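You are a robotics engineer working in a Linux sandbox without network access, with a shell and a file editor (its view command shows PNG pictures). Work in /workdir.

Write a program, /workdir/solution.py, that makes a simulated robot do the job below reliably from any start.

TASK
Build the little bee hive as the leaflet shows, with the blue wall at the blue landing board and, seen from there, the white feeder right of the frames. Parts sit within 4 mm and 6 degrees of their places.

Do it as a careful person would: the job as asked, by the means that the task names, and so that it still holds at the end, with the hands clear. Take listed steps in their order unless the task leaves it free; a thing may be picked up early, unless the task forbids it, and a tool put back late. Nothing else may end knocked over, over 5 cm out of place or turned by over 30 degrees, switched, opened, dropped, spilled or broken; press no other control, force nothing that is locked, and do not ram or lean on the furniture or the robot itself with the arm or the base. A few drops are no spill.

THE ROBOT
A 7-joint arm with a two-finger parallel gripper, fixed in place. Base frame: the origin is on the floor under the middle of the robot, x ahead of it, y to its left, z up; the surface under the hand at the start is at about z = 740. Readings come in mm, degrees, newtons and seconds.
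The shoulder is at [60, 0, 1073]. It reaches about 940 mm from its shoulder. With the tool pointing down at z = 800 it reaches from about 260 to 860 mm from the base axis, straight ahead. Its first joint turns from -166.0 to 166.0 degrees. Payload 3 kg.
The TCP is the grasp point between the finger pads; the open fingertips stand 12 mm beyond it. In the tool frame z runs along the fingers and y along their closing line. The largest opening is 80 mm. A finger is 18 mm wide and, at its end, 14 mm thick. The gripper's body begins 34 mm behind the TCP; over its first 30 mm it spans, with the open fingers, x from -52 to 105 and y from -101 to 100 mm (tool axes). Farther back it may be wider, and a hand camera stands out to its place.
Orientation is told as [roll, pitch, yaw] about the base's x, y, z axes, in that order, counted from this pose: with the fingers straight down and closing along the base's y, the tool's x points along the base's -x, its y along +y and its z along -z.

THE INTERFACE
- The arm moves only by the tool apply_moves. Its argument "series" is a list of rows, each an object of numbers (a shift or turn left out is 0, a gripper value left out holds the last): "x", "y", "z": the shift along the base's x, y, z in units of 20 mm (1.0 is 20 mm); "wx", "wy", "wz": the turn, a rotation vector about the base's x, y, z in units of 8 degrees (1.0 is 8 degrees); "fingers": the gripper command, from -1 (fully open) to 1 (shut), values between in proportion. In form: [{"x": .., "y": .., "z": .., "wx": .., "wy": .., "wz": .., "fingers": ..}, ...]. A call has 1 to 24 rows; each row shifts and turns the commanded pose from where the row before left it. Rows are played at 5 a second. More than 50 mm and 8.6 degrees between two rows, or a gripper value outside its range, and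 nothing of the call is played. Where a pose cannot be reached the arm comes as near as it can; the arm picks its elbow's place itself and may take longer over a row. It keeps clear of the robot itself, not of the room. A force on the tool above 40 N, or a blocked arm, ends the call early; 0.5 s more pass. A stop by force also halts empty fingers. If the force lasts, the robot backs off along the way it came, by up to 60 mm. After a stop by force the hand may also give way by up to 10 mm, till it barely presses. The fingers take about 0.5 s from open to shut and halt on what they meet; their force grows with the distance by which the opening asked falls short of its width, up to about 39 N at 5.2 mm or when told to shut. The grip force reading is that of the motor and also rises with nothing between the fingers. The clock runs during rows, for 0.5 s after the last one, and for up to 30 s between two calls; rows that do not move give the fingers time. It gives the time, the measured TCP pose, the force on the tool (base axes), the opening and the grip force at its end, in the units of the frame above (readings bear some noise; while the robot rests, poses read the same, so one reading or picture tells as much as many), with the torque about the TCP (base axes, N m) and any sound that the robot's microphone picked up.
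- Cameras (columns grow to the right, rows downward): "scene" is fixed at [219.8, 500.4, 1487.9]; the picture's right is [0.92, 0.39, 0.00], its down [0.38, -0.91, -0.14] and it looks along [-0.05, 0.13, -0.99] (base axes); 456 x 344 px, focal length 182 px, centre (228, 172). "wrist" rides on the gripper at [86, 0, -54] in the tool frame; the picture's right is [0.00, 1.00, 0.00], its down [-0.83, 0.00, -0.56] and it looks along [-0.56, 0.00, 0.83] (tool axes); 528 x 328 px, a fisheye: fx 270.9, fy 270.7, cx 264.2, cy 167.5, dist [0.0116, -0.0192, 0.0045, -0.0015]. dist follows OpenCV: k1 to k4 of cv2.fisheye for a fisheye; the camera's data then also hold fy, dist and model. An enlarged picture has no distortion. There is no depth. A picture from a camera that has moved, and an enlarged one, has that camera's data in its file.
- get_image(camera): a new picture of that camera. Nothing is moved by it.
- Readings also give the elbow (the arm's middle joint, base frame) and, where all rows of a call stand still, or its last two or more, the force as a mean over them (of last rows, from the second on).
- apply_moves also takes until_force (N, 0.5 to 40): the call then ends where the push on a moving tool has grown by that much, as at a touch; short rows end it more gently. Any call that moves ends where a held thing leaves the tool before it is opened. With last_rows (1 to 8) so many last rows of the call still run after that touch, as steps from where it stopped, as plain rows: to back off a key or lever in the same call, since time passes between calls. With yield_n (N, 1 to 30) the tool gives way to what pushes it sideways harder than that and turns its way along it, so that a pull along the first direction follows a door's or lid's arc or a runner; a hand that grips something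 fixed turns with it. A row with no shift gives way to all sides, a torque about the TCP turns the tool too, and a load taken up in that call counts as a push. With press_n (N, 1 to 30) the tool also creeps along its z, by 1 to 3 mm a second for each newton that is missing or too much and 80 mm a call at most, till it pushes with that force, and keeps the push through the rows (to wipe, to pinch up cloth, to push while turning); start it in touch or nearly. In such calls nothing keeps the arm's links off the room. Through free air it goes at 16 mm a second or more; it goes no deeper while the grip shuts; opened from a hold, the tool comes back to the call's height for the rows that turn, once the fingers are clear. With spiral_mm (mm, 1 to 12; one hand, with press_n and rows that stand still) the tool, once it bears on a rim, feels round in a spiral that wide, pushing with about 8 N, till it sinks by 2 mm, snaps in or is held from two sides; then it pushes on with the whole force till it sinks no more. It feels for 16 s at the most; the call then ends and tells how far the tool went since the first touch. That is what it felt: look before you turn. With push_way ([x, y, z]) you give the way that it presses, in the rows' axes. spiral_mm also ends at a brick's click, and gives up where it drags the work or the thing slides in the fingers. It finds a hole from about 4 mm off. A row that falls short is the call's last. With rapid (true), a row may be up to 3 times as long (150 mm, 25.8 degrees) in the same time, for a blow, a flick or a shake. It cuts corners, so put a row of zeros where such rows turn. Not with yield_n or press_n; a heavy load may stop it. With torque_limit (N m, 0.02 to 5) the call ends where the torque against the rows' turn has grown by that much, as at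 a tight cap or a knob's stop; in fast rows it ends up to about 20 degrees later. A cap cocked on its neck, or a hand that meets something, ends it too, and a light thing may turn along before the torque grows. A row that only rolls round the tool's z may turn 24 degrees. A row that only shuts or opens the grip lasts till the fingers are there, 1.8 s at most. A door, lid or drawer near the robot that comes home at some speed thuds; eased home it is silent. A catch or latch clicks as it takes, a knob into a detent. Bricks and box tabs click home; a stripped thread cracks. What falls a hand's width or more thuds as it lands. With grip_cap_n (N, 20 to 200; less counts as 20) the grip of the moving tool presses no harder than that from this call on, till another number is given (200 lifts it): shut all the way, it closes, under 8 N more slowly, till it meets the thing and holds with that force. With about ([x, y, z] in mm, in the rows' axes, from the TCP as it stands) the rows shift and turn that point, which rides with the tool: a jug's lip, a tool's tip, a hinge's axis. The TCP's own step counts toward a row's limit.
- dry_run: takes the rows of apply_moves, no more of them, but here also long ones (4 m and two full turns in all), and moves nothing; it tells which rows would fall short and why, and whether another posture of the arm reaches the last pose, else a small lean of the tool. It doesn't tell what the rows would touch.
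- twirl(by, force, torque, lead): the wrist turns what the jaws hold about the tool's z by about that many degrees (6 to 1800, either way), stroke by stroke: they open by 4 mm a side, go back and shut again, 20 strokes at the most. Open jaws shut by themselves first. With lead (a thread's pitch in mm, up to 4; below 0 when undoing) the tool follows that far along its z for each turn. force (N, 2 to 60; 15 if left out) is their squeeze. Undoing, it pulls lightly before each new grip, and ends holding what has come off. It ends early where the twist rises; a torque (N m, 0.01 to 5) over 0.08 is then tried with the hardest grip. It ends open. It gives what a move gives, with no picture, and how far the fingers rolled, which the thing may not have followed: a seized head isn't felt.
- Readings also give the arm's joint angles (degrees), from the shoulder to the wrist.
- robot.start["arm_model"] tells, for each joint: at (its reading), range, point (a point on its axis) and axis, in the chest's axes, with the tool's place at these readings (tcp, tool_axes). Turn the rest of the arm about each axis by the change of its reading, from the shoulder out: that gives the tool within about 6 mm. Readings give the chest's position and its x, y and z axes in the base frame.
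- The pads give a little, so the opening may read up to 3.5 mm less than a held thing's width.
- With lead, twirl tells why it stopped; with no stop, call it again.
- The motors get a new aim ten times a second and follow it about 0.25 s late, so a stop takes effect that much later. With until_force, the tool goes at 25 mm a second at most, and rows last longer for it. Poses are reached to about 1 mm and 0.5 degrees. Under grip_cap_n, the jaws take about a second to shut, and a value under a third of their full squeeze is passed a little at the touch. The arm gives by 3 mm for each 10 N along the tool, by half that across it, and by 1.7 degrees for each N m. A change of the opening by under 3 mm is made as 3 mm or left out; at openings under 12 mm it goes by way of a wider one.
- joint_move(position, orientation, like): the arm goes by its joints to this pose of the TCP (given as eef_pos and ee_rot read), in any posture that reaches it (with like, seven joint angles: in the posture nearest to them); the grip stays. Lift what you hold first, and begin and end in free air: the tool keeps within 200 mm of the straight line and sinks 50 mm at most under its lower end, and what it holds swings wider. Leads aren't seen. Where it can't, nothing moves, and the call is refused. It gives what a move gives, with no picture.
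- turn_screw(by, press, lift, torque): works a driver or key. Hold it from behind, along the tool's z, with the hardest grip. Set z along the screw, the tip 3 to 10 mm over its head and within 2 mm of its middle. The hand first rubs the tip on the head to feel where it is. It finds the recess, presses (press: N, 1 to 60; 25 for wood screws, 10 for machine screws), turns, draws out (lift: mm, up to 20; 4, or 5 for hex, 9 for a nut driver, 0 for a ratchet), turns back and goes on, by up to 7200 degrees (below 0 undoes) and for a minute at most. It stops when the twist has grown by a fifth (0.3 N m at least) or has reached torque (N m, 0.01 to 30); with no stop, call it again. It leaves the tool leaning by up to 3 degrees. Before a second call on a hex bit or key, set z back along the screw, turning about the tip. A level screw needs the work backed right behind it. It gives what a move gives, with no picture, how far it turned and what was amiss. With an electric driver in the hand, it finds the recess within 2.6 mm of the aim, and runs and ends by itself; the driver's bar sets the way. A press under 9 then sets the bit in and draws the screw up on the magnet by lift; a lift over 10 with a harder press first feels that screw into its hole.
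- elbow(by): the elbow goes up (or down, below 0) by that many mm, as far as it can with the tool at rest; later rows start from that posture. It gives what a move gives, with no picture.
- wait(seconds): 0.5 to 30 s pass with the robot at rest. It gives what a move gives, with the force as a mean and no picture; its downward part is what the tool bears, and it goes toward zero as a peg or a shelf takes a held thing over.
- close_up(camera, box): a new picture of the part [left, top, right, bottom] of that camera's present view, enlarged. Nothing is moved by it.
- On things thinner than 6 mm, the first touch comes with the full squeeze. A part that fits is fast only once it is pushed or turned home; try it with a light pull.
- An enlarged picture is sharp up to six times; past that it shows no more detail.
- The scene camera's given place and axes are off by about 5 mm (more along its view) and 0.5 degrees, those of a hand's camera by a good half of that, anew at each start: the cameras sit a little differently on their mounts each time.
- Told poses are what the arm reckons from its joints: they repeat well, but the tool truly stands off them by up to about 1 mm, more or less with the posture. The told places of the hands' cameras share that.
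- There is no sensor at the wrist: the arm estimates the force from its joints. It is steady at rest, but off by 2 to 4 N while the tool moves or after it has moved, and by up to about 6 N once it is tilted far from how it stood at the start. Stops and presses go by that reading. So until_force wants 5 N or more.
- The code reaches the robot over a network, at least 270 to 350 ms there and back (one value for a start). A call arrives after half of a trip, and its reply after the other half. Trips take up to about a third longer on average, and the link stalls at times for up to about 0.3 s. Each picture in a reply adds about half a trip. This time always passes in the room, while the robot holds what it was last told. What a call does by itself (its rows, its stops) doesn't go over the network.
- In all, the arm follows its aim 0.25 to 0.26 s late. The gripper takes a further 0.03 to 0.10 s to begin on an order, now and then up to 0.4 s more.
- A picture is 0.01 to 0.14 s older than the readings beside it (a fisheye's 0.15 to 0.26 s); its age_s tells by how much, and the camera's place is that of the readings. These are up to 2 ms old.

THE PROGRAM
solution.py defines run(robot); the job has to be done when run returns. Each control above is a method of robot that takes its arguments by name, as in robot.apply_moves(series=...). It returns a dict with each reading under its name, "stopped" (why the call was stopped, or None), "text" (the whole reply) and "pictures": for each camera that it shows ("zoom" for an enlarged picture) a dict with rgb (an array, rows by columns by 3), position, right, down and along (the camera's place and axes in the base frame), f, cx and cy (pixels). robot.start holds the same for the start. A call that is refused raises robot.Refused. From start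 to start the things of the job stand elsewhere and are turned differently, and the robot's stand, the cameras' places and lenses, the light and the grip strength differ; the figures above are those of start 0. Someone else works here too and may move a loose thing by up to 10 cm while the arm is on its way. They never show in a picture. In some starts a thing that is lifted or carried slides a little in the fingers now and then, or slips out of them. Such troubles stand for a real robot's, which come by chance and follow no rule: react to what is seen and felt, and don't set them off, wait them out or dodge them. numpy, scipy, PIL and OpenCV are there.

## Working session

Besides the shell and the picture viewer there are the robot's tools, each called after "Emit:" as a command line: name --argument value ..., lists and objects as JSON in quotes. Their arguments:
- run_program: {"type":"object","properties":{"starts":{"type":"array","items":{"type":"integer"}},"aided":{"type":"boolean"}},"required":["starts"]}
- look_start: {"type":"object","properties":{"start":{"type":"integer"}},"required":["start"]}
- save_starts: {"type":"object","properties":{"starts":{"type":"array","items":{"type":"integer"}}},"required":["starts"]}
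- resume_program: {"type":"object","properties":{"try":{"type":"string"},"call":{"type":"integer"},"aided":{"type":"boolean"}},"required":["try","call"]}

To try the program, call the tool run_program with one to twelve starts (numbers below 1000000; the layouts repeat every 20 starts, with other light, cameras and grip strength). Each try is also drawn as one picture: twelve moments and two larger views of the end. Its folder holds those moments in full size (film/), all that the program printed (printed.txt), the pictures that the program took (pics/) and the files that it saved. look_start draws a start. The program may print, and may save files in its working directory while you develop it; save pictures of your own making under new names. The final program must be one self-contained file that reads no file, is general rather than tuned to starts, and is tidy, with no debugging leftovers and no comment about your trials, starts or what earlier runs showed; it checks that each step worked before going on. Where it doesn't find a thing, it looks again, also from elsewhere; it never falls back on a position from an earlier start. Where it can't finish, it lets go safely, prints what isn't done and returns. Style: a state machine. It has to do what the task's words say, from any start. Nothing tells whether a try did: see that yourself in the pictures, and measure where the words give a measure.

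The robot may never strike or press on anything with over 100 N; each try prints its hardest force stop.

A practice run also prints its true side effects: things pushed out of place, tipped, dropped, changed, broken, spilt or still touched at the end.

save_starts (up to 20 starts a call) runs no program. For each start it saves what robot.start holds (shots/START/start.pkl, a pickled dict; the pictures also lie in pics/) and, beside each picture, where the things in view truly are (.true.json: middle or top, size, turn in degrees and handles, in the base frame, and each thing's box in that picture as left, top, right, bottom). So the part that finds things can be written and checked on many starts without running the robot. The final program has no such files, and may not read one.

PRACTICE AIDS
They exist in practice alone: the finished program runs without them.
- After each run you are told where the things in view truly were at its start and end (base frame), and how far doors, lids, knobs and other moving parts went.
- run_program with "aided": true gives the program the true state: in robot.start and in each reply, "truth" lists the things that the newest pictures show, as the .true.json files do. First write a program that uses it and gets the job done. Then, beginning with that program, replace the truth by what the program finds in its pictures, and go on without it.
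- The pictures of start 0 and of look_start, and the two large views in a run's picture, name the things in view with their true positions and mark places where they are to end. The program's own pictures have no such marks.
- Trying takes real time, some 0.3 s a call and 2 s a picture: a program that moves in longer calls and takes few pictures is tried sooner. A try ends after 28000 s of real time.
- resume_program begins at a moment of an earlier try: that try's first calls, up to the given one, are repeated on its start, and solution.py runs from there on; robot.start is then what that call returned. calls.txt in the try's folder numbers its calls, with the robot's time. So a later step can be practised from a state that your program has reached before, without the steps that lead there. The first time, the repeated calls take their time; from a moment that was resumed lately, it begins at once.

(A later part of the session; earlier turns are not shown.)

```bash
cd /workdir && cat src/i_build.py | sed -n 360,710p
```

```text
        arm.glide(shifted(self.part.T @ self.plan.pick.grip.hand, -8 * UP), 2.5, until_force=6)
        arm.glide(shifted(arm.hand, -2.5 * UP), 2.0)
        arm.glide(shifted(arm.hand, shift), 4.0)
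        note("dragged", shift, arm.reading["ft_force"])
        arm.follow([shifted(arm.hand, 20 * UP), *path[-2:]], 20.0)
        self.part.T = shifted(self.part.T, shift)
        return self.search

    def nudge(self):
        """Pushes a part that hangs off centre along its notches, with the shut fingers."""
        arm, path = self.arm, self.plan.place.route.path
        print(f"{self.part.kind.name}: it hangs off centre")
        arm.open_to(0)
        if not arm.glide(path[0], 5.0, until_force=8):
            arm.settle(path[0])
            arm.glide(path[-3], 2.0, until_force=8)
            note("nudged", arm.off(path[-3]), arm.reading["ft_force"])
            arm.follow([path[0]], 8.0)
        arm.follow(self.plan.pick.route.path[1:], 15.0)
        self.part.T = self.plan.place.goal
        return self.search

    # ---- bringing it to its place

    def holding(self):
        return abs(self.arm.gap - self.plan.pick.grip.width) < 5

    def check_hold(self):
        if self.held is not None and not self.holding():
            raise Trouble("it slipped out of the fingers")

    def lift(self):
        """Lifts the part as far as the arm comes. One that sticks in a sideways seat is drawn out first."""
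        arm, step, seat = self.arm, self.step, self.seats[0]
        if step.way[2] == 0 and np.linalg.norm((self.part.T - seat)[:3, 3]) < step.depth + 8:
            arm.follow([shifted(arm.hand, -(step.depth + 4) * seat[:3, :3] @ step.way + 0.5 * UP)], 4.0)
        arm.follow([shifted(arm.hand, 20 * UP)], 7.0)
        arm.follow(self.plan.pick.route.path[1:], 25.0, slack=np.inf)
        self.check_hold()
        return self.carry

    def carry(self):
        arm, route = self.arm, self.plan.place.route
        self.part.T = arm.hand @ self.held
        if not (self.travel(route.path[-1], route.joints) and arm.can_follow(route.path[-2::-1])):
            self.part.failures.append(self.origin @ self.plan.pick.grip.hand)
            raise Trouble("the arm cannot reach its place")
        return self.align

    def sight_held(self, view):
        """Fits the held part to a picture, and tells whether it has moved in the fingers since the last look.

        A slide is made up for if it is more than the camera's error. An end wall shows too little to tell its slide.
        """
        shape, plain = self.part.kind.shape, self.part.kind is not END_KIND
        self.check_hold()
        looks, share = fit_in_hand(view.in_hand(self.aside), shape, self.looks, -view.hand[2, :3], search=plain)
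        moved = share < self.share - 0.18 or (plain and separation(shape, self.looks, looks) > 5)
        foot = shape.corners[:, 2].min() * UP
        shift = apply(inv(self.held) @ looks, foot) - foot
        turn = np.linalg.norm(turn_between(self.held, looks))
        beside = [0, looks[1, 3] - self.held[1, 3], 0]
        note("held", share, shift, turn, moved)
        self.share = share
        if share > 0.5:
            self.looks = looks if plain else shifted(self.held, beside)
        if share > 0.5 and plain:
            if np.linalg.norm(shift[:2]) > 3.5 or turn * shape.radius > 210:
                self.held = shifted(looks, np.negative(beside))
            elif abs(shift[2]) > 3.5:
                self.held = self.held @ pose(z=shift[2])
        self.part.T = view.hand @ self.held
        return moved

    def sight_hive(self, views):
        """Fits the hive to the pictures, as far as they show it, and tells how far it has moved."""
        bench, before = self.bench, self.bench.floor
        if not bench.shows_hive(views):
            return 0.0
        for span in (0, 125):
            floor, rating = bench.sight_hive(views, span)
            note("hive", span, rating, (inv(before) @ floor)[:2, 3], yaw_of(inv(before) @ floor))
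            way = separation(FLOOR, before, floor)
            if rating > (THERE if way < 4 else SURE):
                bench.floor = floor
                return way
        raise Trouble("the hive is not where it was")

    def align(self):
        """Brings the part to just before its goal, by what two pictures show of both."""
        arm, building, path = self.arm, self.plan.purpose == BUILD, self.plan.place.route.path
        arm.follow([path[-2], shifted(path[-2], path[-2][:3, :2] @ [8, 6] * [1, 1, 0])])
        self.aside, self.part.T = arm.shoot(), arm.hand @ self.held
        if building and self.sight_hive([self.aside]) > 10:
            return self.reroute
        near = shifted(self.goal @ inv(self.held),
                       path[1][:3, 3] - path[0][:3, 3] if self.sideways else (self.step.depth + 25) * UP)
        arm.follow([shifted(near, max(path[-2][2, 3] - near[2, 3] - 20, 0) * UP), near], 20.0)
        view = arm.shoot()
        self.sight_held(view)
        if building and self.sight_hive([view]) > 10:
            return self.reroute
        return self.set_before if self.sideways else self.enter

    def reroute(self):
        """Plans the way anew, as the hive has been moved."""
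        print("The hive has moved.")
        planner = self.bench.planner(self.kinematics, self.part)
        place = planner.place(self.step, self.plan.pick.grip.width, self.held, self.seats)
        if not place:
            raise Trouble("its place is out of reach with this grip")
        self.plan = self.plan._replace(place=place)
        self.rise(planner.skyline + 55)
        return self.carry

    def stray(self):
        """How far the aim is put off because the held part's foot is seen beside the place it is taken to have.

        A post's peg is in plain view, so its line of sight counts in full.
        """
        hand, shape = self.arm.hand, self.part.kind.shape
        eye = (hand @ self.arm.camera @ self.arm.mount)[:3, 3]
        taken, seen = (apply(hand @ T, shape.corners[:, 2].min() * UP) - eye for T in (self.held, self.looks))
        plain = shape is POST and tilt_of(hand) < 30
        stray = seen * taken[2] / seen[2] - taken if plain else 0.6 * (seen - taken) * [1, 1, 0]
        note("stray", stray)
        return np.clip(stray, -3, 3)

    def set_before(self):
        """Sets the block down on the floor board, before the entrance."""
        arm, step, seat = self.arm, self.step, self.goal
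        T = shifted(seat, seat[:3, :2] @ (HOPS[self.misses[BUILD] % 3] - (step.depth + 2) * step.way[:2]))
        hand = shifted(T @ inv(self.held), -self.stray())
        arm.settle(shifted(hand, 9 * UP))
        arm.glide(shifted(hand, -4 * UP), 1.0, until_force=5)
        note("set", arm.hand[2, 3] - hand[2, 3])
        self.check_hold()
        arm.open_to(self.plan.pick.grip.width + 10)
        self.part.T, self.held = T, None
        self.misses[BUILD] += 1
        return self.push_in

    def push_in(self):
        """Pushes the block home with the fingertips."""
        arm, step, seat = self.arm, self.step, self.goal
        hand, way = seat @ self.plan.pick.grip.hand, seat[:3, :3] @ step.way
        tips = np.vstack([apply(T, shape.solids[0]) for shape, T in fingers(hand, 0)])
        tips = tips[tips[:, 2] < heights([(step.kind.shape, seat)])[1]]
        home = shifted(hand, ((apply(seat, step.kind.shape.corners) @ way).min() - (tips @ way).max()) * way)
        start = shifted(home, -(step.depth + 5) * way)
        arm.follow([start], 10.0)
        arm.open_to(24)
        arm.settle(start)
        arm.glide(shifted(home, 2.5 * way), 2.0, until_force=8)
        note("pushed", (home[:3, 3] - arm.hand[:3, 3]) @ way, bool(arm.reading["stopped"]), arm.reading["ft_force"])
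        arm.follow([shifted(home, -8 * way), shifted(start, 50 * UP)], 15.0)
        arm.open_to(80)
        return self.verify

    def enter(self):
        """Feels the part into the mouth of its seat, after each miss a little to another side."""
        arm, step, goal, drop = self.arm, self.step, self.goal, self.plan.place.drop
        hop = HOPS[self.misses[self.plan.purpose] % len(HOPS)]
        self.aim = shifted(goal @ inv(self.held), goal[:3, :2] @ hop * [1, 1, 0] + drop * UP - self.stray())
        depth = step.depth - drop
        arm.settle(shifted(self.aim, (depth + 24) * UP))
        stopped = depth > 12 and arm.glide(shifted(self.aim, (depth - 9) * UP), 2.5, until_force=7)
        note("entry", hop, stopped, arm.hand[2, 3] - self.aim[2, 3], arm.reading["ft_force"], arm.reading["torque"])
        stopped = stopped and arm.hand[2, 3] - self.aim[2, 3] > depth - 2
        self.check_hold()
        swung = step.kind in WALLS and self.sight_held(arm.shoot())
        return self.miss if stopped or swung else self.lower

    def lower(self):
        """Lowers the part till it bears on its seat."""
        arm, aim = self.arm, self.aim
        arm.glide(shifted(aim, 4 * UP), 4.0, until_force=12)
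        note("slide", bool(arm.reading["stopped"]), arm.hand[2, 3] - aim[2, 3], arm.reading["ft_force"], arm.reading["torque"])
        arm.glide(shifted(aim, -(0 if self.plan.place.drop else 12) * UP), 1.0, until_force=7)
        note("seat", bool(arm.reading["stopped"]), arm.hand[2, 3] - aim[2, 3], arm.reading["ft_force"], arm.reading["torque"])
        self.check_hold()
        return self.miss if arm.hand[2, 3] - aim[2, 3] > max(self.step.depth / 3, 10) else self.release

    def miss(self):
        """Lifts a part that did not go in. After five misses it is put back, or let go if that was being done."""
        purpose = self.plan.purpose
        self.misses[purpose] += 1
        last = self.misses[purpose] % 5 == 0
        if last and purpose != BUILD:
            return self.release
        self.arm.follow([shifted(self.aim, (self.step.depth + 25) * UP)], 10.0)
        if last:
            raise Trouble("it does not go in")
        return self.align

    def release(self):
        arm, part, width, path = self.arm, self.part, self.plan.pick.grip.width, self.plan.place.route.path
        planner = self.bench.planner(self.kinematics, part)
        arm.open_to(planner.opening(arm.hand, width, (20, 14, 9, 6), 0.7) or width + 3.5)
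        part.T, self.held = self.goal, None
        arm.follow([shifted(arm.hand, 20 * UP)], 10.0)
        arm.follow([shifted(arm.hand, (path[-2][2, 3] - arm.hand[2, 3]) * UP)], 25.0)
        arm.open_to(80)
        return self.verify if self.plan.purpose == BUILD else self.search

    # ---- checking it

    def seated(self, T, within=SEATED):
        """The seat in which a part at pose T sits, or None."""
        kind = self.step.kind
        for seat in self.seats:
            D = inv(seat) @ T
            turn = np.linalg.norm(turn_between(seat, T)) if kind.period else tilt_of(D)
            if np.linalg.norm(apply(D, kind.shape.centre) - kind.shape.centre) < within and turn < 4.5:
                return seat
        return None

    def verify(self):
        """Checks in a picture that the part sits in its seat. The roof hides the hive, but was felt to go over it."""
        bench, part = self.bench, self.part
        views = [self.arm.shoot()]
        self.sight_hive(views)
        part.T = self.goal
        fits = [refine(views, part.kind, part.T @ pose(yaw=turn), bench.things(part), lift=1.5)
                for turn in part.kind.twists]
        rating, T = max(((bench.confirms(views, part, T), T) for T in fits), key=lambda fit: fit[0])
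        note("verify", bench.shows_hive(views), rating, (inv(part.T) @ T)[:3, 3], yaw_of(inv(part.T) @ T))
        if rating > SURE and (bench.shows_hive(views) or part.kind is ROOF_KIND):
            if self.off_centre(T):
                part.T = T
                return self.recentre
            if self.seated(T) is not None:
                return self.advance
        return self.search

    def off_centre(self, T):
        """Whether a part at pose T is the roof, down on the hive and worth a shift, as a small offset is at first."""
        return (self.step.kind is ROOF_KIND and self.plan.purpose == BUILD and self.seated(T, 9) is not None
                and self.seated(T, min(2.4 + 0.4 * self.misses[NUDGE], SEATED)) is None and self.troubles < PATIENCE)

    def recentre(self):
        """Shifts the roof, which has play on the hive, to its place without lifting it off."""
        arm, route, grip = self.arm, self.plan.place.route, self.plan.pick.grip
        print("roof: it sits off centre")
        self.troubles += 1
        self.misses[NUDGE] += 1
        if not self.travel(route.path[-1], route.joints):
            raise Trouble("the arm cannot reach its place")
        arm.follow([route.path[-2], shifted(self.part.T @ grip.hand, 30 * UP)])
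        if not self.take_hold():
            return self.search
        self.aim = self.goal @ grip.hand
        arm.follow([shifted(arm.hand, 4 * UP), shifted(self.aim, 7 * UP)], 1.5)
        arm.settle(shifted(self.aim, 7 * UP))
        return self.lower

    def advance(self):
        bench, part = self.bench, self.part
        bench.loose.remove(part)
        bench.add(part.kind.shape, inv(bench.floor) @ part.T)
        self.part, self.troubles, self.misses, self.dropped = None, 0, Counter(), False
        self.done.append(self.todo.pop(0))
        return self.choose if self.todo else self.withdraw

    # ---- when things go wrong

    def recover(self):
        bench = self.bench
        if bench.ground is None:
            return self.come_round if self.troubles < PATIENCE else self.withdraw
        if self.held is not None and self.holding():
            if self.plan.purpose != SLIDE:
                return self.put_back
            self.arm.open_to(self.plan.pick.opening)
        if self.held is not None:
            self.part.T, self.held, self.dropped = self.arm.hand @ self.held, None, True
            note("dropped from", self.part.T[:3, 3], "rest", self.origin[:3, 3])
        self.rise(bench.skyline(self.part) + 55)
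        return self.search if self.part else self.choose

    def come_round(self):
        """Frees an arm that the camera's mast keeps from the table: forearm up, shoulder round, forearm down."""
        arm = self.arm
        if self.kinematics.azimuth(arm.hand[:3, 3]) > 100:
            for joints, angles in (([3], [35]), ([0, 1, 2, 4], [0, -40, 0, 0]), ([3], [130])):
                goal = arm.joints
                goal[joints] = angles
                for q in np.linspace(arm.joints, goal, 7)[1:]:
                    arm.jump(self.kinematics.forward(q)[0], q)
                note("round", arm.joints)
        return self.find_floor

    def put_back(self):
        """Takes the held part back to where it came from, to be taken anew."""
        self.plan = Plan(SET_DOWN, self.plan.pick, Place(0, self.origin, 0, self.plan.pick.route))
        self.rise(self.bench.skyline(self.part) + 55)
        return self.carry

    def search(self):
        """Looks from several sides for the part, which may lie anyhow, and at what stands around it."""
        bench, part = self.bench, self.part
        last = np.r_[apply(part.T, part.kind.shape.centre)[:2], TABLE + 50]
        self.arm.open_to(80)
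        for place, radius in [(last, 170), (last, 300), *((place + 40 * UP, 220) for place in self.places())]:
            views = self.pictures(place, 4, radius)
            rating, T = bench.seek(views, part, place, radius + 40)
            note("seek", rating, *([] if T is None else [T[:3, 3], yaw_of(T), tilt_of(T)]))
            if rating > SURE:
                break
        else:
            bench.loose.remove(part)
            self.part = None
            raise Trouble("it is not to be seen")
        part.T = T
        self.sight_hive(views)
        if self.off_centre(T):
            return self.recentre
        seat = self.seated(T)
        if seat is not None:
            part.T = seat
            return self.advance
        part.fallen = True
        bench.review(views, part)
        self.troubles += 0.5
        return self.reopen if self.dropped and self.step.kind is PLUG_KIND else self.choose

    def reopen(self):
        """Goes back to check on the crown board, which only lies on the hive, as the falling plug may have hit it."""
        self.todo.insert(0, self.done.pop())
        self.part = self.bench.loosen(self.step.kind)
        return self.search

    # ---- ends

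    def withdraw(self):
        """Sets down what may still be held, and takes the hand clear."""
        if self.held is not None:
            self.arm.glide(shifted(self.arm.hand, -300 * UP), 5.0, until_force=8)
            self.arm.open_to(self.arm.gap + 12)
            self.held = None
        self.rise(self.bench.skyline() + 80)
        return self.report

    def report(self):
        print("Not done: " + ", ".join(step.kind.name for step in self.todo) if self.todo else "The hive is built.")


def run(robot):
    Builder(robot).run()
```

```bash
cd /workdir && cat src/g_plan.py src/b_kit.py
```

```text
# ---------------------------------------------------------------- the leaflet's steps, and ways to do them

# A grip is the hand's pose in the part's frame. A step's seats are poses on the floor board, and the part goes
# in along `way` by `depth`. Handles are grips that only serve to move a part about. Its lies are the angles
# of roll at which it may be set on the table; from some of them it tips over to the one before.
Grip = namedtuple("Grip", "cost hand width")
Step = namedtuple("Step", "kind grips seats depth way handles lies", defaults=[-UP, [], ()])
Route = namedtuple("Route", "cost path joints")
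Pick = namedtuple("Pick", "cost grip opening route")
Place = namedtuple("Place", "cost goal drop route")
Plan = namedtuple("Plan", "purpose pick place")
BUILD, SET_DOWN, SLIDE, DRAG, NUDGE = "build", "set down", "slide", "drag", "nudge"
HANGING = (FRAME_KIND, FEEDER_KIND)
STEEPEST = 66.0    # the most that the hand is leaned


def grips(shape, width, places, yaws, pitches, backs=(0,)):
    """Grips at (cost, x, y, z) places, or so far back from them, with the hand's body clear of the part."""
    every = [Grip(cost + abs(pitch) / 25 + back / 10, pose(x, y, z, yaw, pitch) @ pose(z=back), width)
             for (cost, x, y, z), yaw, pitch, back in itertools.product(places, yaws, pitches, backs)]
    return sorted((g for g in every if clearance([(HAND, g.hand)], [(shape, np.eye(4))], 5) > 3), key=lambda g: g.cost)


def backed_off(hand, by):
    """The hand's pose, moved as nearly upwards as the gap between its pads allows."""
    return shifted(hand, by * unit(UP - hand[2, 1] * hand[:3, 1]))


def both_ways(x, y, z, yaw):
    return [pose(x, y, z, yaw), pose(x, y, z, yaw + 180)]


def leaflet_steps():
    leans, steep = (0, 15, -15, 28, -28), (45, -45, 57, -57, 35, -35)
    halves, across, quarters = (0, 180), (90, -90), (0, 90, 180, 270)

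    post_grips = (grips(POST, 26, [(0, 0, 0, 92)], quarters, leans)
                  + grips(POST, 26, [(1, 0, 0, 88), (2, 0, 0, 60)], quarters, steep, [6]))
    post_handles = grips(POST, 26, [(abs(z - 52) / 18, 0, 0, z) for z in (8, 28, 52, 76, 97)], quarters,
                         [side * pitch for pitch in (70, 90, 105, 120, 135, 145) for side in (-1, 1)], [3])

    def post(x, y, yaw):
        return Step(POST_KIND, post_grips, [pose(x, y, BOARD, yaw)], 18, handles=post_handles, lies=[90])

    def wall(kind, z, seats, teeth=(-18, 18, -54, 54)):
        places = [(abs(x) / 25 + up / 8, x, 0, z + up) for x in (0, -30, 30) for up in (0, 5)]
        by_tooth = grips(kind.shape, 15.4, [(abs(x) / 25, x, 0, 92) for x in teeth], across, (45, -45), [17])
        return Step(kind, grips(kind.shape, 9, places, halves, (0, 15, -15, 30, 40, 50)), seats, WALL_HEIGHT,
                    handles=by_tooth)

    def hanging(kind, width, x, lies=()):
        """Leaning back brings the camera too near a lug to measure well, so those grips cost more."""
        places = np.array([(0, 0, 0, -6), (1, 0, 0, 3), (1.5, 0, 0, 5), (4, -35, 0, 0), (4, 35, 0, 0)])
        every = (grips(kind.shape, width, places, halves, (0, 15, 28))
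                 + grips(kind.shape, width, places + [3, 0, 0, 0], halves, (-15, -28)))
        return Step(kind, sorted(every, key=lambda grip: grip.cost), both_ways(x, MIDDLE, RIM - 0.6, 90), 92, lies=lies)

    block_grips = [grip for z, yaw, pitches in ((18, -90, (30, 38, 46)), (21, -90, [27]), (18, 90, [-39]))
                   for grip in grips(BLOCK, 56, [((z - 18) / 5, 0, -16.5, z)], [yaw], pitches)]
    block_handles = (grips(BLOCK, 56, [(0, 0, -4, 17)], across, leans)
                     + grips(BLOCK, 12, [(1, 0, -6, 26)], halves, leans)
                     + grips(BLOCK, 56, [(2, 0, -5, 12)], across, range(-180, 180, 15), (7, 14))
                     + [Grip(12, pose(0, 4.5, 12, roll=-90) @ pose(yaw=yaw, pitch=pitch), 24)
                        for yaw in halves for pitch in leans + (42, -42)])
    plug_handles = (grips(PLUG, 32, [(0, 0, 0, 27)], range(0, 360, 15), (40, 52, -40))
                    + grips(PLUG, 32, [(0, 0, 0, 23)], across, steep + across, [3])
                    + grips(PLUG, 23, [(0, 0, 0, 2)], across, (135, -135, 150, -150), [1]))
    ridge = [(abs(x) / 20, x, 0, 85.5) for x in (0, -15, 15)]
    askew = [Grip(0, pose(x, -3 * side, 89.5, roll=20 * side) @ pose(yaw=yaw, pitch=pitch), 25) for pitch, x, side, yaw
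             in itertools.product((0, 12, -12, 24, -24), (-50, 50, -85, 85, -115, 115), (-1, 1), halves)]
    return [
        post(-SIDE, BACK, 90), post(SIDE, BACK, 0), post(SIDE, FRONT, 270), post(-SIDE, FRONT, 180),
        wall(BACK_KIND, 86, both_ways(0, BACK, BOARD, 0)),
        *(wall(END_KIND, 94, both_ways(x, MIDDLE, BOARD, 90), teeth=()) for x in (-SIDE, SIDE)),
        wall(BLUE_KIND, 86, both_ways(0, FRONT, BOARD, 0)),
        Step(BLOCK_KIND, sorted(block_grips, key=lambda grip: grip.cost), [pose(0, FRONT - 4.5, BOARD)], 11,
             np.array([0.0, 1.0, 0.0]), block_handles, (0, 25, 90, 125, 180)),
        *(hanging(FRAME_KIND, 20, x) for x in NOTCHES[:4]),
        hanging(FEEDER_KIND, 26, NOTCHES[4], [0]),
        Step(CROWN_KIND, grips(CROWN, 42, [(0, 0, 0, 21.5)], range(0, 360, 30), (0, -10, -20)),
             both_ways(0, MIDDLE, RIM, 0), 0, lies=[0]),
        Step(PLUG_KIND, grips(PLUG, 32, [(0, 0, 0, 30)], range(0, 360, 15), leans),
             [pose(0, MIDDLE, RIM + CROWN_TOP - PLUG_STEM, yaw) for yaw in quarters], PLUG_STEM,
             handles=plug_handles, lies=(0, 20, 90, 115)),
        Step(ROOF_KIND, grips(ROOF, 22, ridge, halves, leans), both_ways(0, MIDDLE, ROOF_SEAT, 0), 25,
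             handles=askew, lies=[0]),
    ]


def racks(found):
    """The racks, as (shape, pose), from the (kind, pose) of the parts that stand in them."""
    def racked(*kinds):
        return [T for kind, T in found if kind in kinds and abs(T[2, 3] - kind.rests[0][2, 3]) < 3 and tilt_of(T) < 5]

    out = []
    for poses, half_x, half_y in ((racked(POST_KIND), 21, 21), (racked(END_KIND, BACK_KIND, BLUE_KIND), 47, 26)):
        if poses:
            corners = np.vstack([apply(T, slab(half_x, half_y, 0, 1)) for T in poses])[:, :2]
            corners = np.vstack([np.insert(corners, 2, z, axis=1) for z in (TABLE, TABLE + BOARD)])
            out.append((Shape([corners], step=8.0), np.eye(4)))
    hanging = racked(*HANGING)
    if hanging:
        across = [apply(inv(hanging[0]), T[:3, 3])[1] for T in hanging]
        spares = range(1 + (len(hanging) < 5))
        boards = [end + side * (26.5 + 47 * spare) for end, side in ((min(across), -1), (max(across), 1))
                  for spare in spares]
        solids = [box(-68, 68, y - 5.5, y + 5.5, -101, -LUG) for y in boards]
        solids += [box(57 * side, 68 * side, min(boards), max(boards), -25, -LUG) for side in (-1, 1)]
        out.append((Shape(solids, step=5.0), hanging[0]))
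    return out


class Planner:
    """Chooses grips and straight ways among the things on the table."""

    def __init__(self, kinematics, parts, fixtures, skyline, failures):
        self.kinematics, self.parts, self.skyline, self.failures = kinematics, parts, skyline, failures
        self.things = [TABLE_TOP, *parts, *fixtures]

    def failed(self, hand):
        return any(np.linalg.norm((hand - T)[:3, 3]) < 6 and np.linalg.norm(turn_between(hand, T)) < 6
                   for T in self.failures)

    def room(self, hand, gap, load=()):
        return clearance(outfit(hand, gap, load), self.things, 12.0)

    def fits(self, hand, gap, margin):
        """Whether the fingers have this margin at a pose, and the hand's body a wider one."""
        return (clearance(fingers(hand, gap), self.things, 5.0) >= margin
                and clearance([(HAND, hand)], self.things, 10.0) >= 6)

    def opening(self, hand, width, spares=(18, 10, 6), margin=1.5):
        """The widest opening around a part of this width for which there is room, also on the way to it, or None."""
        way = [backed_off(hand, by) for by in (0, 10, 20, 32)]
        return next((width + spare for spare in spares if all(self.fits(T, width + spare, margin) for T in way)), None)

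    def route(self, start, gap, load=()):
        """A way from the poses in start straight up, and on to where the hand and its load can travel."""
        hand = start[-1]
        rise = self.skyline - heights(outfit(hand, gap, load))[0]
        outward = (hand[:3, 3] - self.kinematics.shoulder) * [1, 1, 0]
        radius = np.linalg.norm(outward)
        top = shifted(hand, (np.clip(radius, 370, 660) / radius - 1) * outward + max(rise + 60, 90) * UP)
        for lift in (max(rise + 15, 60), 90, 45):
            clear = shifted(hand, lift * UP)
            cost, joints = self.kinematics.follow([*start, between(hand, clear, 0.33), between(hand, clear, 0.67),
                                                   clear, between(clear, top, 0.5), top])
            if cost < 7 and all(self.room(between(clear, top, k), gap, load) >= 10 for k in np.linspace(0, 1, 6)):
                return Route(cost + max(tilt_of(hand) - 46, 0) / 8, [*start, clear, top], joints[-1])
        return None

    def pick(self, step, grip, T):
        """The way to take a part at pose T with this grip, or None."""
        hand = T @ grip.hand
        opening = tilt_of(hand) < STEEPEST and not self.failed(hand) and self.opening(hand, grip.width)
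        route = opening and self.route([hand], opening, [(step.kind.shape, inv(grip.hand))])
        return Pick(grip.cost + route.cost + (grip.width + 18 - opening) / 8, grip, opening, route) if route else None

    def place(self, step, width, held, goals):
        """The easiest way to bring a held part to one of the goals, or None. It may be let go a little above it."""
        places = []
        for goal in goals:
            hand = goal @ inv(held)
            drops = range(22 if step.kind in HANGING and goal[2, 3] > TABLE + 95 else 1)
            drop = next((h for h in drops if tilt_of(hand) < STEEPEST and self.fits(shifted(hand, h * UP), width, 0.8)),
                        None)
            if drop is not None:
                start, tight = [shifted(hand, drop * UP)], 0
                if step.way[2] == 0:
                    start.append(shifted(hand, -25 * goal[:3, :3] @ step.way + 8 * UP))
                    tight = max(8 - clearance([(HAND, start[-1])], self.things, 8.0), 0)
                route = tight < 7 and self.route(start, width, [(step.kind.shape, held)])
                if route:
                    places.append(Place(route.cost + drop / 4 + tight / 2, goal, drop, route))
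        return min(places, key=lambda place: place.cost, default=None)

    def plan(self, step, T, seats):
        """The easiest way to take the part at pose T and bring it to one of the seats, or None."""
        best, least = None, np.inf
        for grip in step.grips:
            if least <= grip.cost + 0.15:
                break
            pick = self.pick(step, grip, T)
            place = pick and self.place(step, grip.width, inv(grip.hand), seats)
            if place and pick.cost + place.cost < least:
                best, least = Plan(BUILD, pick, place), pick.cost + place.cost
        return best

    def set_down(self, step, T, seats, berths):
        """A plan to move the part at pose T to a berth where it is more upright or easier to take, or None."""
        def lie(U):
            return round((tilt_of(U) if U[2, 1] > -0.3 else 360 - tilt_of(U)) / 90 + 0.3)

        def rank(U):
            leans = [round(tilt_of(g.hand)) for g in every[:150]
                     if tilt_of(U @ g.hand) < 50 and self.fits(U @ g.hand, g.width + 10, 1.5)]
            return lie(U), min(leans, default=180), -len(leans)

        every = step.handles + step.grips
        picks = sorted(filter(None, (self.pick(step, grip, T) for grip in every)), key=lambda pick: pick.cost)
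        best, least = None, rank(T)
        for goal, rest in berths if picks else ():
            if lie(rest) > least[0] or clearance([(step.kind.shape, shifted(goal, 4 * UP))], self.parts, 3.0) < 3:
                continue
            for pick in [pick for pick in picks if tilt_of(goal @ pick.grip.hand) < STEEPEST][:8]:
                place = self.place(step._replace(way=-UP), pick.grip.width, inv(pick.grip.hand), [goal])
                if place:
                    if self.plan(step, rest, seats):
                        return Plan(SET_DOWN, pick, place)
                    if rank(rest) < least:
                        best, least = Plan(SET_DOWN, pick, place), rank(rest)
                    break
        return best

    def shove(self, purpose, grip, opening, hands, goal):
        """The plan that moves the hand, with a part under it, through these poses, or None."""
        if not self.failed(hands[0]) and all(self.fits(hand, opening, 1.5) for hand in hands):
            there, away = self.route(hands[::-1], opening), self.route(hands, opening)
            if there and away:
                return Plan(purpose, Pick(there.cost, grip, opening, there._replace(path=there.path[-3:])),
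                            Place(away.cost, goal, 0, away))
        return None

    def holds(self, handles, T):
        """The grips, each with its opening, by which a part at pose T can be slid."""
        holds = [(grip, self.opening(T @ grip.hand, grip.width)) for grip in handles
                 if len(self.kinematics.solutions(T @ grip.hand))]
        return [(grip, opening) for grip, opening in holds if opening and tilt_of(T @ grip.hand) < 55][:60]

    def free_way(self, shape, T, move):
        """The poses of a shape that slides from T by the move, or None if something is in its way."""
        way = [slid(T, k * np.array(move)) for k in np.linspace(0, 1, 8)]
        free = all(clearance([(shape, U)], self.things[1:], 10.0) >= min(k + 1, 8) for k, U in enumerate(way[1:]))
        return way if free else None

    def slide_along(self, way, holds):
        plans = (self.shove(SLIDE, grip, opening, [T @ grip.hand for T in way], way[-1]) for grip, opening in holds)
        return next(filter(None, plans), None)

    def slide(self, step, T, seats, ground):
        """A plan to slide the part at pose T over the ground to where it is easy to take, or None."""
        shape, holds = step.kind.shape, self.holds(step.handles, T)
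        easy = step._replace(grips=[grip for grip in step.grips if tilt_of(T @ grip.hand) < 50][:8])
        shifts = np.vstack([[0, 0, 0], *(ring(radius, 0, 12) for radius in (45, 90, 135, 180))])
        moves = [(x, y, turn) for x, y, _ in shifts for turn in (range(-150, 151, 30) if step.kind.period else [0])
                 if not (x or y) or ground.distance(T[None, :3, 3] + [x, y, 0])[0] < -shape.radius / 3]
        for move in sorted(moves, key=lambda m: np.hypot(*m[:2]) + abs(m[2]) * shape.radius / 50) if holds else ():
            way = self.free_way(shape, T, move)
            if way and any(self.fits(way[-1] @ g.hand, g.width + 22, 2.0) for g in easy.grips):
                then = self.plan(easy, way[-1], seats)
                plan = then and then.pick.route.cost < 2.5 and self.slide_along(way, holds)
                if plan:
                    return plan
        return None

    def slide_off(self, step, T, thing, ground):
        """A plan to slide the part at pose T away from a thing, but no farther from the robot, or None."""
        def room(shift):
            return clearance([(shape, shifted(T, shift))], [thing], 140.0) - np.linalg.norm(shift) / 10

        shape, holds = step.kind.shape, self.holds(step.grips + step.handles, T)
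        outward = (T[:3, 3] - self.kinematics.shoulder) * [1, 1, 0]
        shifts = np.vstack([ring(radius, 0, 24) for radius in (50, 100, 150, 200, 250)])
        shifts = shifts[(np.linalg.norm(outward + shifts, axis=1) < max(np.linalg.norm(outward), 650))
                        & (ground.distance(T[:3, 3] + shifts) < -shape.radius / 3)]
        for shift in sorted(shifts, key=room, reverse=True):
            way = room(shift) > room(0 * shift) + 20 and self.free_way(shape, T, shift)
            plan = way and self.slide_along(way, holds)
            if plan:
                return plan
        return None

    def drag(self, step, T, ground):
        """A plan to drag a hemmed-in part at pose T aside, under a fingertip's edge, or None."""
        shape = step.kind.shape
        plumb = apply(T, shape.centre) + np.outer(np.arange(100, -100, -0.5), UP)
        top = plumb[np.argmax(shape.distance(apply(inv(T), plumb)) < 0)]
        level = np.argsort(np.abs(T[2, :3]))[0]
        heading = np.degrees(np.arctan2(T[1, level], T[0, level]))
        tight = max(clearance([(shape, T)], self.things[1:], 2.0) - 1, -1.5)
        barred = [g for g in step.grips + step.handles if tilt_of(T @ g.hand) < 50 and not self.pick(step, g, T)]
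        for radius, direction in itertools.product((15, 30, 50, 80), range(0, 360, 45)):
            shifts = np.outer(np.linspace(0, radius, 6), pose(yaw=heading + direction)[:3, 0])
            goal = shifted(T, shifts[-1])
            if (ground.distance(goal[None, :3, 3])[0] > max(ground.distance(T[None, :3, 3])[0], 0)
                    or any(clearance([(shape, shifted(T, by))], self.things[1:], 2.0) < tight for by in shifts[1:])
                    or not any(self.fits(goal @ g.hand, g.width + 14, 1.5) and self.pick(step, g, goal)
                               for g in barred)):
                continue
            for pitch, turn in itertools.product((0, 25, -25), range(0, 360, 45)):
                hand = pose(*top, heading + turn, pitch, 8) @ pose(-9 * np.sign(pitch), 14, 12)
                plan = self.shove(DRAG, Grip(0, inv(T) @ hand, 0), 0, [shifted(hand, shift) for shift in shifts], goal)
                if plan:
                    return plan
        return None

    def nudge(self, shape, T, seat):
        """A plan to push a part that hangs off centre at pose T along its notches, by a lug's end, or None."""
        along, *across = apply(inv(seat), T[:3, 3])
        plans = []
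        for beside, (yaw, half) in itertools.product((0, -6, 6), ((0, 9), (180, 9), (90, 14), (270, 14))):
            home = shape.corners[:, 0].max() + half
            hands = [seat @ pose(np.sign(along) * (home + back), beside, 3, yaw) for back in (16, 8, 0)]
            plans.append(np.hypot(*across) < 3.5 and self.shove(NUDGE, Grip(0, inv(T) @ hands[0], 0), 0, hands, seat))
        return min(filter(None, plans), key=lambda plan: plan.pick.cost, default=None)


# ---------------------------------------------------------------- the kit and the hand

TABLE = 740.0
PIXEL_CENTRE = 0.5
BOARD = 24.0                          # thickness of the floor board and of the low racks
WALL_HEIGHT = 105.0
FRONT, BACK, SIDE = -51.0, 81.0, 100.0   # lines of the posts on the floor board; the landing board is at -y
MIDDLE = (FRONT + BACK) / 2
NOTCHES = (-72.0, -36.0, 0.0, 36.0, 72.0)
RIM = BOARD + WALL_HEIGHT
LUG = 11.4                            # thickness of the lugs of frames and feeder
CROWN_TOP = 22.0
PLUG_STEM, PLUG_TOP = 16.0, 30.0
RIDGE = 89.0
ROOF_SEAT = RIM - 10


def prism(outline, half, axis):
    """A convex outline, drawn out by half to both sides along x (axis 0) or y (axis 1)."""
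    return np.array([np.insert(np.array(p, float), axis, side) for p in outline for side in (-half, half)])


def notched_wall(entrance):
    def tooth(a, b):
        top = a + 2.4 * (a > -93), b - 2.4 * (b < 93)
        return prism([(a, 93), (b, 93), (a, 100), (b, 100), (top[0], WALL_HEIGHT), (top[1], WALL_HEIGHT)], 4.5, 1)

    ends = [-93.4] + [x + side for x in NOTCHES for side in (-10.3, 10.3)] + [93.4]
    feet = [box(-93.4, -23.5, -4.5, 4.5, 0, 13), box(23.5, 93.4, -4.5, 4.5, 0, 13)] if entrance else []
    return Shape([slab(93.4, 4.5, 13 * entrance, 93), *feet, *(tooth(a, b) for a, b in zip(ends[::2], ends[1::2]))])


def tongue(side):
    return np.vstack([box(7 * side, 23 * side, 0, 8, 0, 12), box(7 * side, 20.8 * side, 8, 11, 0, 9.8)])


FLOOR = Shape([slab(118, 99, 0, BOARD)],
              [rectangle(x - 7, x + 7, y - 7, y + 7, BOARD) for x in (-SIDE, SIDE) for y in (FRONT, BACK)]
              + [rectangle(-75, 75, -99, -73, BOARD)])
POST = Shape([box(-6, 13, -6, 13, 0, 105), box(-13, -5, -13, -5, 0, 105), box(-13, -6, 5, 13, 0, 105),
              box(5, 13, -13, -6, 0, 105), np.vstack([slab(6.6, 6.6, -15, 0), slab(4, 4, -18, -15)])], step=1.5)
END_WALL = Shape([np.vstack([slab(59.5, 4.5, 2.4, WALL_HEIGHT - 2.4), slab(57.4, 2.3, 0, WALL_HEIGHT)])], step=1.5)
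BACK_WALL = notched_wall(False)
BLUE_WALL = notched_wall(True)
BLOCK = Shape([box(-28, 28, -12, 0, 7, 24), box(-28, -7, -12, 0, 0, 7), box(7, 28, -12, 0, 0, 7),
               tongue(-1), tongue(1)], step=1.0)
FRAME = Shape([slab(76, 10, -LUG, 0), slab(55, 7, -92, -LUG)], step=1.5)
FEEDER = Shape([slab(55, 13, -87.5, 0), slab(76, 10, -LUG, 0)], [rectangle(-52.5, 52.5, -10, 10, 0)], step=1.5)
CROWN = Shape([slab(113, 79, 0, 6.7), np.vstack([ring(21, 6.7), ring(21, CROWN_TOP)])], [ring(14, CROWN_TOP)])
PLUG = Shape([np.vstack([ring(16, PLUG_STEM), ring(16, PLUG_TOP - 1), ring(15, PLUG_TOP)]),
              np.vstack([ring(10.5, 0), ring(12, 5), ring(12, PLUG_STEM)])], step=1.0)
ROOF = Shape([prism([(0, 68), (0, 75), (side * 98, 29), (side * 98, 35.5)], 130, 0) for side in (-1, 1)]
             + [slab(130, 11, 68, RIDGE), prism([(-88, 0), (88, 0), (-88, 33), (88, 33), (0, 68)], 122.5, 0)])
TABLE_TOP = Shape([slab(2000, 2000, -50, 0)], step=2000), pose(z=TABLE)

# The hand's frame has its origin at the TCP, z back along the fingers, y along their closing line
# and x away from the camera, so that its roll, pitch and yaw are those of the readings.
HAND = Shape([np.vstack([slab(17, 100, 36, 36), slab(22, 104, 48, 48), slab(32, 104, 112, 112)]),
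              box(28, 52, -18, 18, 52, 92),
              prism([(-98, 50), (-112, 69), (-92, 86), (-77, 66)], 14, 1),
              prism([(-82, 70), (-90, 82), (-28, 112), (-28, 98)], 7, 1),
              np.vstack([ring(46, 105, 8), ring(85, 125, 8), ring(85, 165, 8)])], step=8.0)
FINGER = Shape([box(-9, 9, 0, 14, -12, 11),
                np.vstack([box(-9, 9, 5, 14, 9, 9), box(-10.5, 10.5, 14, 27, 30, 40)])], step=3.0)


def fingers(hand, gap):
    return [(FINGER, hand @ pose(yaw=side) @ pose(y=gap / 2)) for side in (0, 180)]


def outfit(hand, gap, load=()):
    """The hand, its fingers and its load, which is a list of (shape, pose in the hand)."""
    return [(HAND, hand), *fingers(hand, gap), *((shape, hand @ T) for shape, T in load)]


def clearance(group, others, enough=40.0):
    """The least distance between two lists of (shape, pose), or enough if it is more."""
    least = enough
    for a, A in group:
        for b, B in others:
            T = inv(B) @ A
            if np.linalg.norm(apply(T, a.centre) - b.centre) - a.radius - b.radius < least:
                least = min(least, b.gap_to(apply(T, a.points), least), a.gap_to(apply(inv(T), b.points), least))
    return least
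```

```bash
cd /workdir && cat src/h_bench.py; cat t97.py; cat rs.py; cat devtail.py; cat mk.sh
```

```text
# ---------------------------------------------------------------- what is known of the table

def on_table(shape, T):
    """Pose T made exact if the shape rests on the table there, or else None."""
    normals = ConvexHull(shape.corners).equations[:, :3] @ T[:3, :3].T
    axis = np.cross(normals[normals[:, 2].argmin()], -UP)
    if np.linalg.norm(axis) > 0.07 or abs(heights([(shape, T)])[0] - TABLE) > 3.5:
        return None
    U = nudged(shape, T, np.r_[0, 0, 0, np.degrees(axis[::-1])])
    return shifted(U, (TABLE - heights([(shape, U)])[0]) * UP)


class Part:
    """A part that is not built in yet. A fallen one is taken before others of its kind."""

    def __init__(self, kind, T, fallen=False):
        self.kind, self.T, self.fallen = kind, T, fallen
        self.failures = []    # poses of the hand from which moving it did not work


class Bench:
    """The floor board with what is built on it, the loose parts and their racks."""

    def __init__(self):
        self.floor = None
        self.built = [(FLOOR, np.eye(4))]
        self.hive = FLOOR
        self.loose, self.racks, self.homes = [], [], []
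        self.ground = None

    def of(self, kind):
        return [part for part in self.loose if part.kind is kind]

    def others(self, but=None):
        return [(part.kind.shape, part.T) for part in self.loose if part is not but]

    def things(self, but=None):
        if self.floor is None:
            return []
        return [(shape, self.floor @ T) for shape, T in self.built] + self.others(but)

    def skyline(self, but=None):
        return max([TABLE + RIM] + [heights([thing])[1] for thing in self.things(but)])

    def hidden(self, eye, points):
        """The share of the points that the hive hides from the eye."""
        if self.floor is None:
            return 0.0
        return self.hive.hides(apply(inv(self.floor), eye), apply(inv(self.floor), points)).mean()

    def planner(self, kinematics, part):
        return Planner(kinematics, self.things(part), self.racks, self.skyline(part), part.failures)

    def add(self, shape, T):
        self.built.append((shape, T))
        self.hive = merged(self.built)

    def loosen(self, kind):
        """Counts the part that was built in last, which is of this kind, as loose again, and returns it."""
        self.loose.append(Part(kind, self.floor @ self.built.pop()[1]))
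        self.hive = merged(self.built)
        return self.loose[-1]

    def crowding(self, part):
        """The other loose parts that lie on the table near this one, the nearest first."""
        gaps = {other: clearance([(other.kind.shape, other.T)], [(part.kind.shape, part.T)], 110.0)
                for other in self.loose if other is not part and on_table(other.kind.shape, other.T) is not None}
        return sorted((other for other in gaps if gaps[other] < 110), key=gaps.get)

    def take_stock(self):
        """Notes the racks, and the ground that is known to be table as things stand on it."""
        self.homes = [(part.kind, part.T) for part in self.loose]
        self.racks = racks(self.homes)
        corners = np.vstack([apply(T, shape.corners) for shape, T in self.things()])[:, :2]
        self.ground = Shape([np.vstack([np.insert(corners, 2, z, axis=1) for z in (0, 2 * TABLE)])], step=500)

    def sight_hive(self, views, span=0):
        """Fits the hive to pictures, searching within span if that is given. Returns the pose and its support."""
        hiding, starts = self.others(), [self.floor]
        if span:
            ticks = np.arange(-span, span + 1, 5.0)
            poses = [slid(self.floor, [0, 0, yaw]) for yaw in range(-45, 46, 3)]
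            starts += sweep(views, self.hive, poses, lattice(ticks, ticks, [0]), 5.0, hiding, keep=5)
        fits = [slid(T, adjust(lambda x: [(view, self.hive, slid(T, x)) for view in views],
                               [3, 3, 1], (8, 5, 3, 2), hiding)[0]) for T in starts]
        return max(((T, support(views, self.hive, T, hiding)) for T in fits), key=lambda fit: fit[1])

    def shows_hive(self, views):
        return sum(len(view.edges(self.hive, self.floor, self.others())[0]) for view in views) > 60

    def sight_part(self, views, kind, T, but=None):
        """Fits a part near pose T to pictures. Returns the pose and the belief in it."""
        def best(starts):
            fits = [refine(views, kind, start, things, (9, 6, 4, 3, 2)) for start in starts]
            return max(((U, belief(views, kind, U, things)) for U in fits), key=lambda fit: fit[1], default=(T, 0))

        things = self.things(but)
        near, twisted = best([T]), best(T @ pose(yaw=turn) for turn in kind.twists[1:])
        if twisted[1] > near[1] + 0.035 * (but is not None):
            near = twisted
        if near[1] > 0.72:
            return near
        ticks = np.arange(-15, 16, 1.5)
        poses = [slid(near[0], [0, 0, turn * 90 / kind.shape.radius]) for turn in range(-4, 5)]
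        far = best(sweep(views, kind.shape, poses, lattice(ticks, ticks, [0]), 1.5, things, keep=4))
        return far if far[1] > near[1] + 0.1 else near

    def confirms(self, views, part, T):
        """How well the pictures confirm a known part at pose T. In a shadow its edges alone may do so."""
        things = self.things(part)
        return max(belief(views, part.kind, T, things), support(views, part.kind.shape, T, things) - 0.22)

    def seek(self, views, part, centre, span):
        """The likeliest pose of a lost part, as (belief, pose): as it was, standing elsewhere, or lying anyhow."""
        kind, things = part.kind, self.things(part)
        guesses = [part.T @ pose(yaw=turn) for turn in kind.twists]
        guesses += [T for _, T in locate(views, kind, centre, span, things, 2)]
        fits = [refine(views, kind, T, things, (6, 4, 3, 2), 3, 3) for T in guesses]
        rated = [(belief(views, kind, T, things), T) for T in fits]
        if max(rating for rating, _ in rated) < 0.62:
            rated.append(hunt(views, kind, centre, span, things))
        rating, T = max(rated, key=lambda r: r[0])
        if kind is END_KIND and T[2, 2] < 0:
            T = T @ pose(z=WALL_HEIGHT, roll=180)
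        if not kind.period:
            T = T @ pose(yaw=np.degrees(np.arctan2(-T[2, 0], T[2, 1])))
        flat = on_table(kind.shape, T)
        return rating, T if flat is None else refine(views, kind, flat, things, (3, 2))

    def review(self, views, but):
        """Fits the other loose parts anew, as far as the pictures show them."""
        for part in self.loose:
            if part is not but and any(len(view.edges(part.kind.shape, part.T)[0]) > 30 for view in views):
                T, rating = self.sight_part(views, part.kind, part.T, part)
                if rating > 0.55:
                    part.T = T

    def berths(self, part, lies):
        """Where a part may be set down, as (pose, pose at rest): in a home of its kind, or in the open."""
        def laid(place, yaw, roll, face):
            T = pose(yaw=yaw, roll=roll) @ pose(yaw=face)
            return shifted(T, place - [*apply(T, kind.shape.centre)[:2], heights([(kind.shape, T)])[0]])

        kind = part.kind
        berths = [(home @ pose(yaw=turn),) * 2 for other, home in self.homes if other is kind
                  for turn in range(0, 360, 180 if kind.period == 180 else 90)]
        places = lattice(range(-700, 701, 30), range(-700, 701, 30), [TABLE])
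        places = places[self.ground.distance(places) < -kind.shape.radius / 3]
        obstacles = self.things(part) + self.racks
        room = np.min([shape.distance(apply(inv(T), places + 5 * UP)) for shape, T in obstacles], axis=0)
        worth = (np.minimum(room - kind.shape.radius, 70) - np.abs(np.linalg.norm(places[:, :2], axis=1) - 520) / 8
                 - np.linalg.norm(places - part.T[:3, 3], axis=1) / 20 + np.minimum(-self.ground.distance(places), 40))
        spread = list(apply(self.floor, lattice((0, -35), (-50, -20, MIDDLE), [BOARD]))) * (kind is POST_KIND)
        for k in np.argsort(-worth):
            if room[k] > kind.shape.radius and all(np.linalg.norm(places[k] - place) > 70 for place in spread):
                spread.append(places[k])
        return berths + [(laid(place, yaw, lie, face), laid(place, yaw, lie // 90 * 90, face)) for lie, place, yaw, face
                         in itertools.product(lies, spread[:6], range(0, 360, 45), kind.twists)]
# a plug that has rolled from its pick place or from the hive till it meets something: is there a chain of plans?
from t50 import *
from multiprocessing import Pool
RUNS=['076_start270','076_start255','076_start237']
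def rolled(B,part,rng):
    P=B.bench.planner(B.kinematics,part); shape=part.kind.shape
    while True:
        start=apply(B.bench.floor,np.r_[rng.uniform(-330,330),rng.uniform(-170,200),0]) if rng.random()<0.5 else part.T[:3,3]
        T=pose(*start[:2],0,rng.uniform(0,360),0,rng.choice([90,90,90,90,180,0])); T=shifted(T,(TABLE-heights([(shape,T)])[0])*UP)
        obst=P.things[1:]+[]
        if clearance([(shape,T)],obst,3)<1 or overlaps(shape,T,obst): continue
        d=pose(yaw=rng.uniform(0,360))[:3,0]*1.0
        for _ in range(int(rng.exponential(220))):
            if clearance([(shape,shifted(T,d))],obst,3)<rng.uniform(0.5,1.5): break
            T=shifted(T,d)
        if B.bench.ground.distance(T[None,:3,3])[0]<15: return T
def story(B,part):
    out=[]
    for _ in range(7):
        r=B.direct_plan(part) or B.indirect_plan(part)
        if not r:
            B.part=part
            try: B.make_room()
            except Trouble: out.append('NONE'); break
            out.append(f'ROOM{np.round(B.plan.place.goal-B.part.T)[:2,3]}'); B.part.T=B.plan.place.goal; continue
        out.append(r.purpose)
        if r.purpose==BUILD: break
        part.T=r.place.goal
        if r.purpose==SET_DOWN:
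            a=tilt_of(part.T); b={20:0,115:90}.get(round(a),a); U=part.T@pose(roll=b-a); part.T=shifted(U,(TABLE-heights([(part.kind.shape,U)])[0])*UP) if a!=b else part.T
    if any('ROOM' in o for o in out):
        B.todo.pop(0); roof=B.bench.of(ROOF_KIND)[0]; B.bench.loose.remove(part); r=B.direct_plan(roof) or B.indirect_plan(roof); out.append('roof:'+str(r and r.purpose))
    return out
def one(i):
    B=snap(RUNS[i%3],2,0); part=B.bench.of(PLUG_KIND)[0]; part.T=T=rolled(B,part,np.random.default_rng(i)); t=time.time()
    gaps=[round(clearance([(PLUG,T)],[x],150)) for x in ((B.bench.hive,B.bench.floor),(ROOF,B.bench.of(ROOF_KIND)[0].T))]
    return i,apply(inv(B.bench.floor),T[:3,3])[:2].round(),round(tilt_of(T)),gaps,story(B,part),round(time.time()-t)
if __name__=='__main__':
    import builtins; _p=print
    R=[]
    for r in Pool(2).imap(one,eval(sys.argv[1])):
        R.append(r)
        if 'NONE' in r[4] or 'build' not in r[4] or any('ROOM' in o for o in r[4]): _p(*r,flush=True)
    _p(len(R),Counter(len(r[4]) for r in R if 'build' in r[4]))
# rs.py RUN left [nth] -> builds solution.py for a resume from the snapshot with so many steps left; prints the call number
import sys,glob,pickle,base64,zlib,re,subprocess
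d=sorted(glob.glob(f'/workdir/runs/{sys.argv[1]}*'))[0]
S=[s for s in pickle.load(open(d+'/snaps.pkl','rb')) if s['left']==int(sys.argv[2])]; s=S[int(sys.argv[3]) if len(sys.argv)>3 else 0]
subprocess.run(['./mk.sh'])
src=open('solution.py').read().replace('RESUME = None','RESUME = '+repr(base64.b64encode(zlib.compress(pickle.dumps(s))).decode()))
open('solution.py','w').write(src)
print(d,s['t'])
L=open(d+'/calls.txt').read().splitlines()
for l in L:
    m=re.findall(r'[\d.]+',l)
    if len(m)>1 and abs(float(m[1])-s['t'])<6: print(l[:100])


# ---- development wrapper
import pickle, time, traceback, os
NOTES, SHOTS, SNAPS = ['0 STATE start'], [], []
RESUME = None
def _fmt(w):
    if isinstance(w, (str, bool, np.bool_)) or w is None: return str(w)
    try: return np.array2string(np.round(np.array(w, float), 2), separator=',', suppress_small=True, max_line_width=300).replace(' ', '')
    except Exception: return str(w)
def _dump():
    open('notes.txt', 'w').write('\n'.join(NOTES) + '\n'); pickle.dump(SHOTS, open('shots.pkl', 'wb')); pickle.dump(SNAPS, open('snaps.pkl', 'wb'))
def note(*what):
    B = BUILDER
    NOTES.append(f"{B.arm.reading['t']:.0f} " + ' '.join(_fmt(w) for w in what))
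    if what[:2] == ('STATE', 'choose'):
        SNAPS.append(dict(t=B.arm.reading['t'], start=START, left=len(B.todo), floor=B.bench.floor, mount=B.arm.mount, sag=B.arm.sag, gains=B.arm.gains, opening=B.arm.opening,
                          loose=[(p.kind.name, p.T) for p in B.bench.loose], built=[T for _, T in B.bench.built],
                          homes=[(k.name, T) for k, T in B.bench.homes], ground=B.bench.ground.solids))
_shoot = Arm.shoot
def _shoot2(self, points=None):
    v = _shoot(self, points); B = BUILDER
    SHOTS.append(dict(jpg=cv2.imencode('.png', v.rgb)[1], told=v.told, f=v.f, c=v.c, hand=v.hand, gap=self.gap, mount=self.mount, sag=self.sag, gains=self.gains, note=len(NOTES),
                      name=[n for n in NOTES if 'STATE' in n][-1].split()[-1], left=len(B.todo), floor=B.bench.floor, held=B.held, kind=B.part and B.part.kind.name,
                      part=None if B.part is None else B.part.T, loose=[(p.kind.name, p.T) for p in B.bench.loose], built=[T for _, T in B.bench.built]))
    NOTES.append(f'   shot {len(SHOTS)-1}')
    return v
Arm.shoot = _shoot2
_play = Arm.play
def _play2(self, rows, **o):
    r = _play(self, rows, **o)
    if r and ('until_force' not in o or '40' in self.reading['stopped']): note('STOP', self.reading['stopped'], str(rows[0]), str(o))
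    elif r: note('stop', self.reading['stopped'][:110])
    return r
Arm.play = _play2
_print = print
def print(*a):
    note('PRINT', *a); _print(*a)
def run(robot):
    global BUILDER, START
    t = time.process_time(); now = robot.start
    if RESUME:
        import base64, zlib
        s = pickle.loads(zlib.decompress(base64.b64decode(RESUME)))
        class Proxy:
            start = s['start']
            def __getattr__(self, n): return getattr(robot, n)
        B = BUILDER = Builder(Proxy()); START = s['start']
        if 'eef_pos' not in now: now = robot.wait(seconds=0.5)
        B.arm.reading, B.arm.mount, B.arm.opening, B.bench.floor = now, s['mount'], s['opening'], s['floor']
        B.arm.sag, B.arm.gains = s.get('sag', 0.0), s.get('gains', 1.0)
        for T in s['built'][1:]: B.done.append(B.todo.pop(0)); B.bench.add(B.done[-1].kind.shape, T)
        kinds = {k.name: k for k in KIT}
        B.bench.loose = [Part(kinds[n], T) for n, T in s['loose']]
        B.bench.homes = [(kinds[n], T) for n, T in s.get('homes', s['loose'])]; B.bench.racks = racks(B.bench.homes); B.bench.ground = Shape(s['ground'], step=500)
        B.find_floor = B.choose
        if 'experiment' in globals(): B.run = lambda: experiment(B)
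    else:
        START = {k: v for k, v in now.items() if k != 'pictures'}; START['pictures'] = {'wrist': dict(now['pictures']['wrist'])}
        START['pictures']['wrist']['rgb'] = np.zeros_like(now['pictures']['wrist']['rgb'])
        BUILDER = Builder(robot)
    try: BUILDER.run()
    except Exception: _print(traceback.format_exc()[-1500:])
    _print(f"t={BUILDER.arm.reading['t']:.0f} cpu={time.process_time()-t:.0f} shots={len(SHOTS)}")
    _dump()
#!/bin/bash
cd /workdir; cat src/*.py devtail.py > solution.py; python -c "import solution" && wc -l solution.py
```

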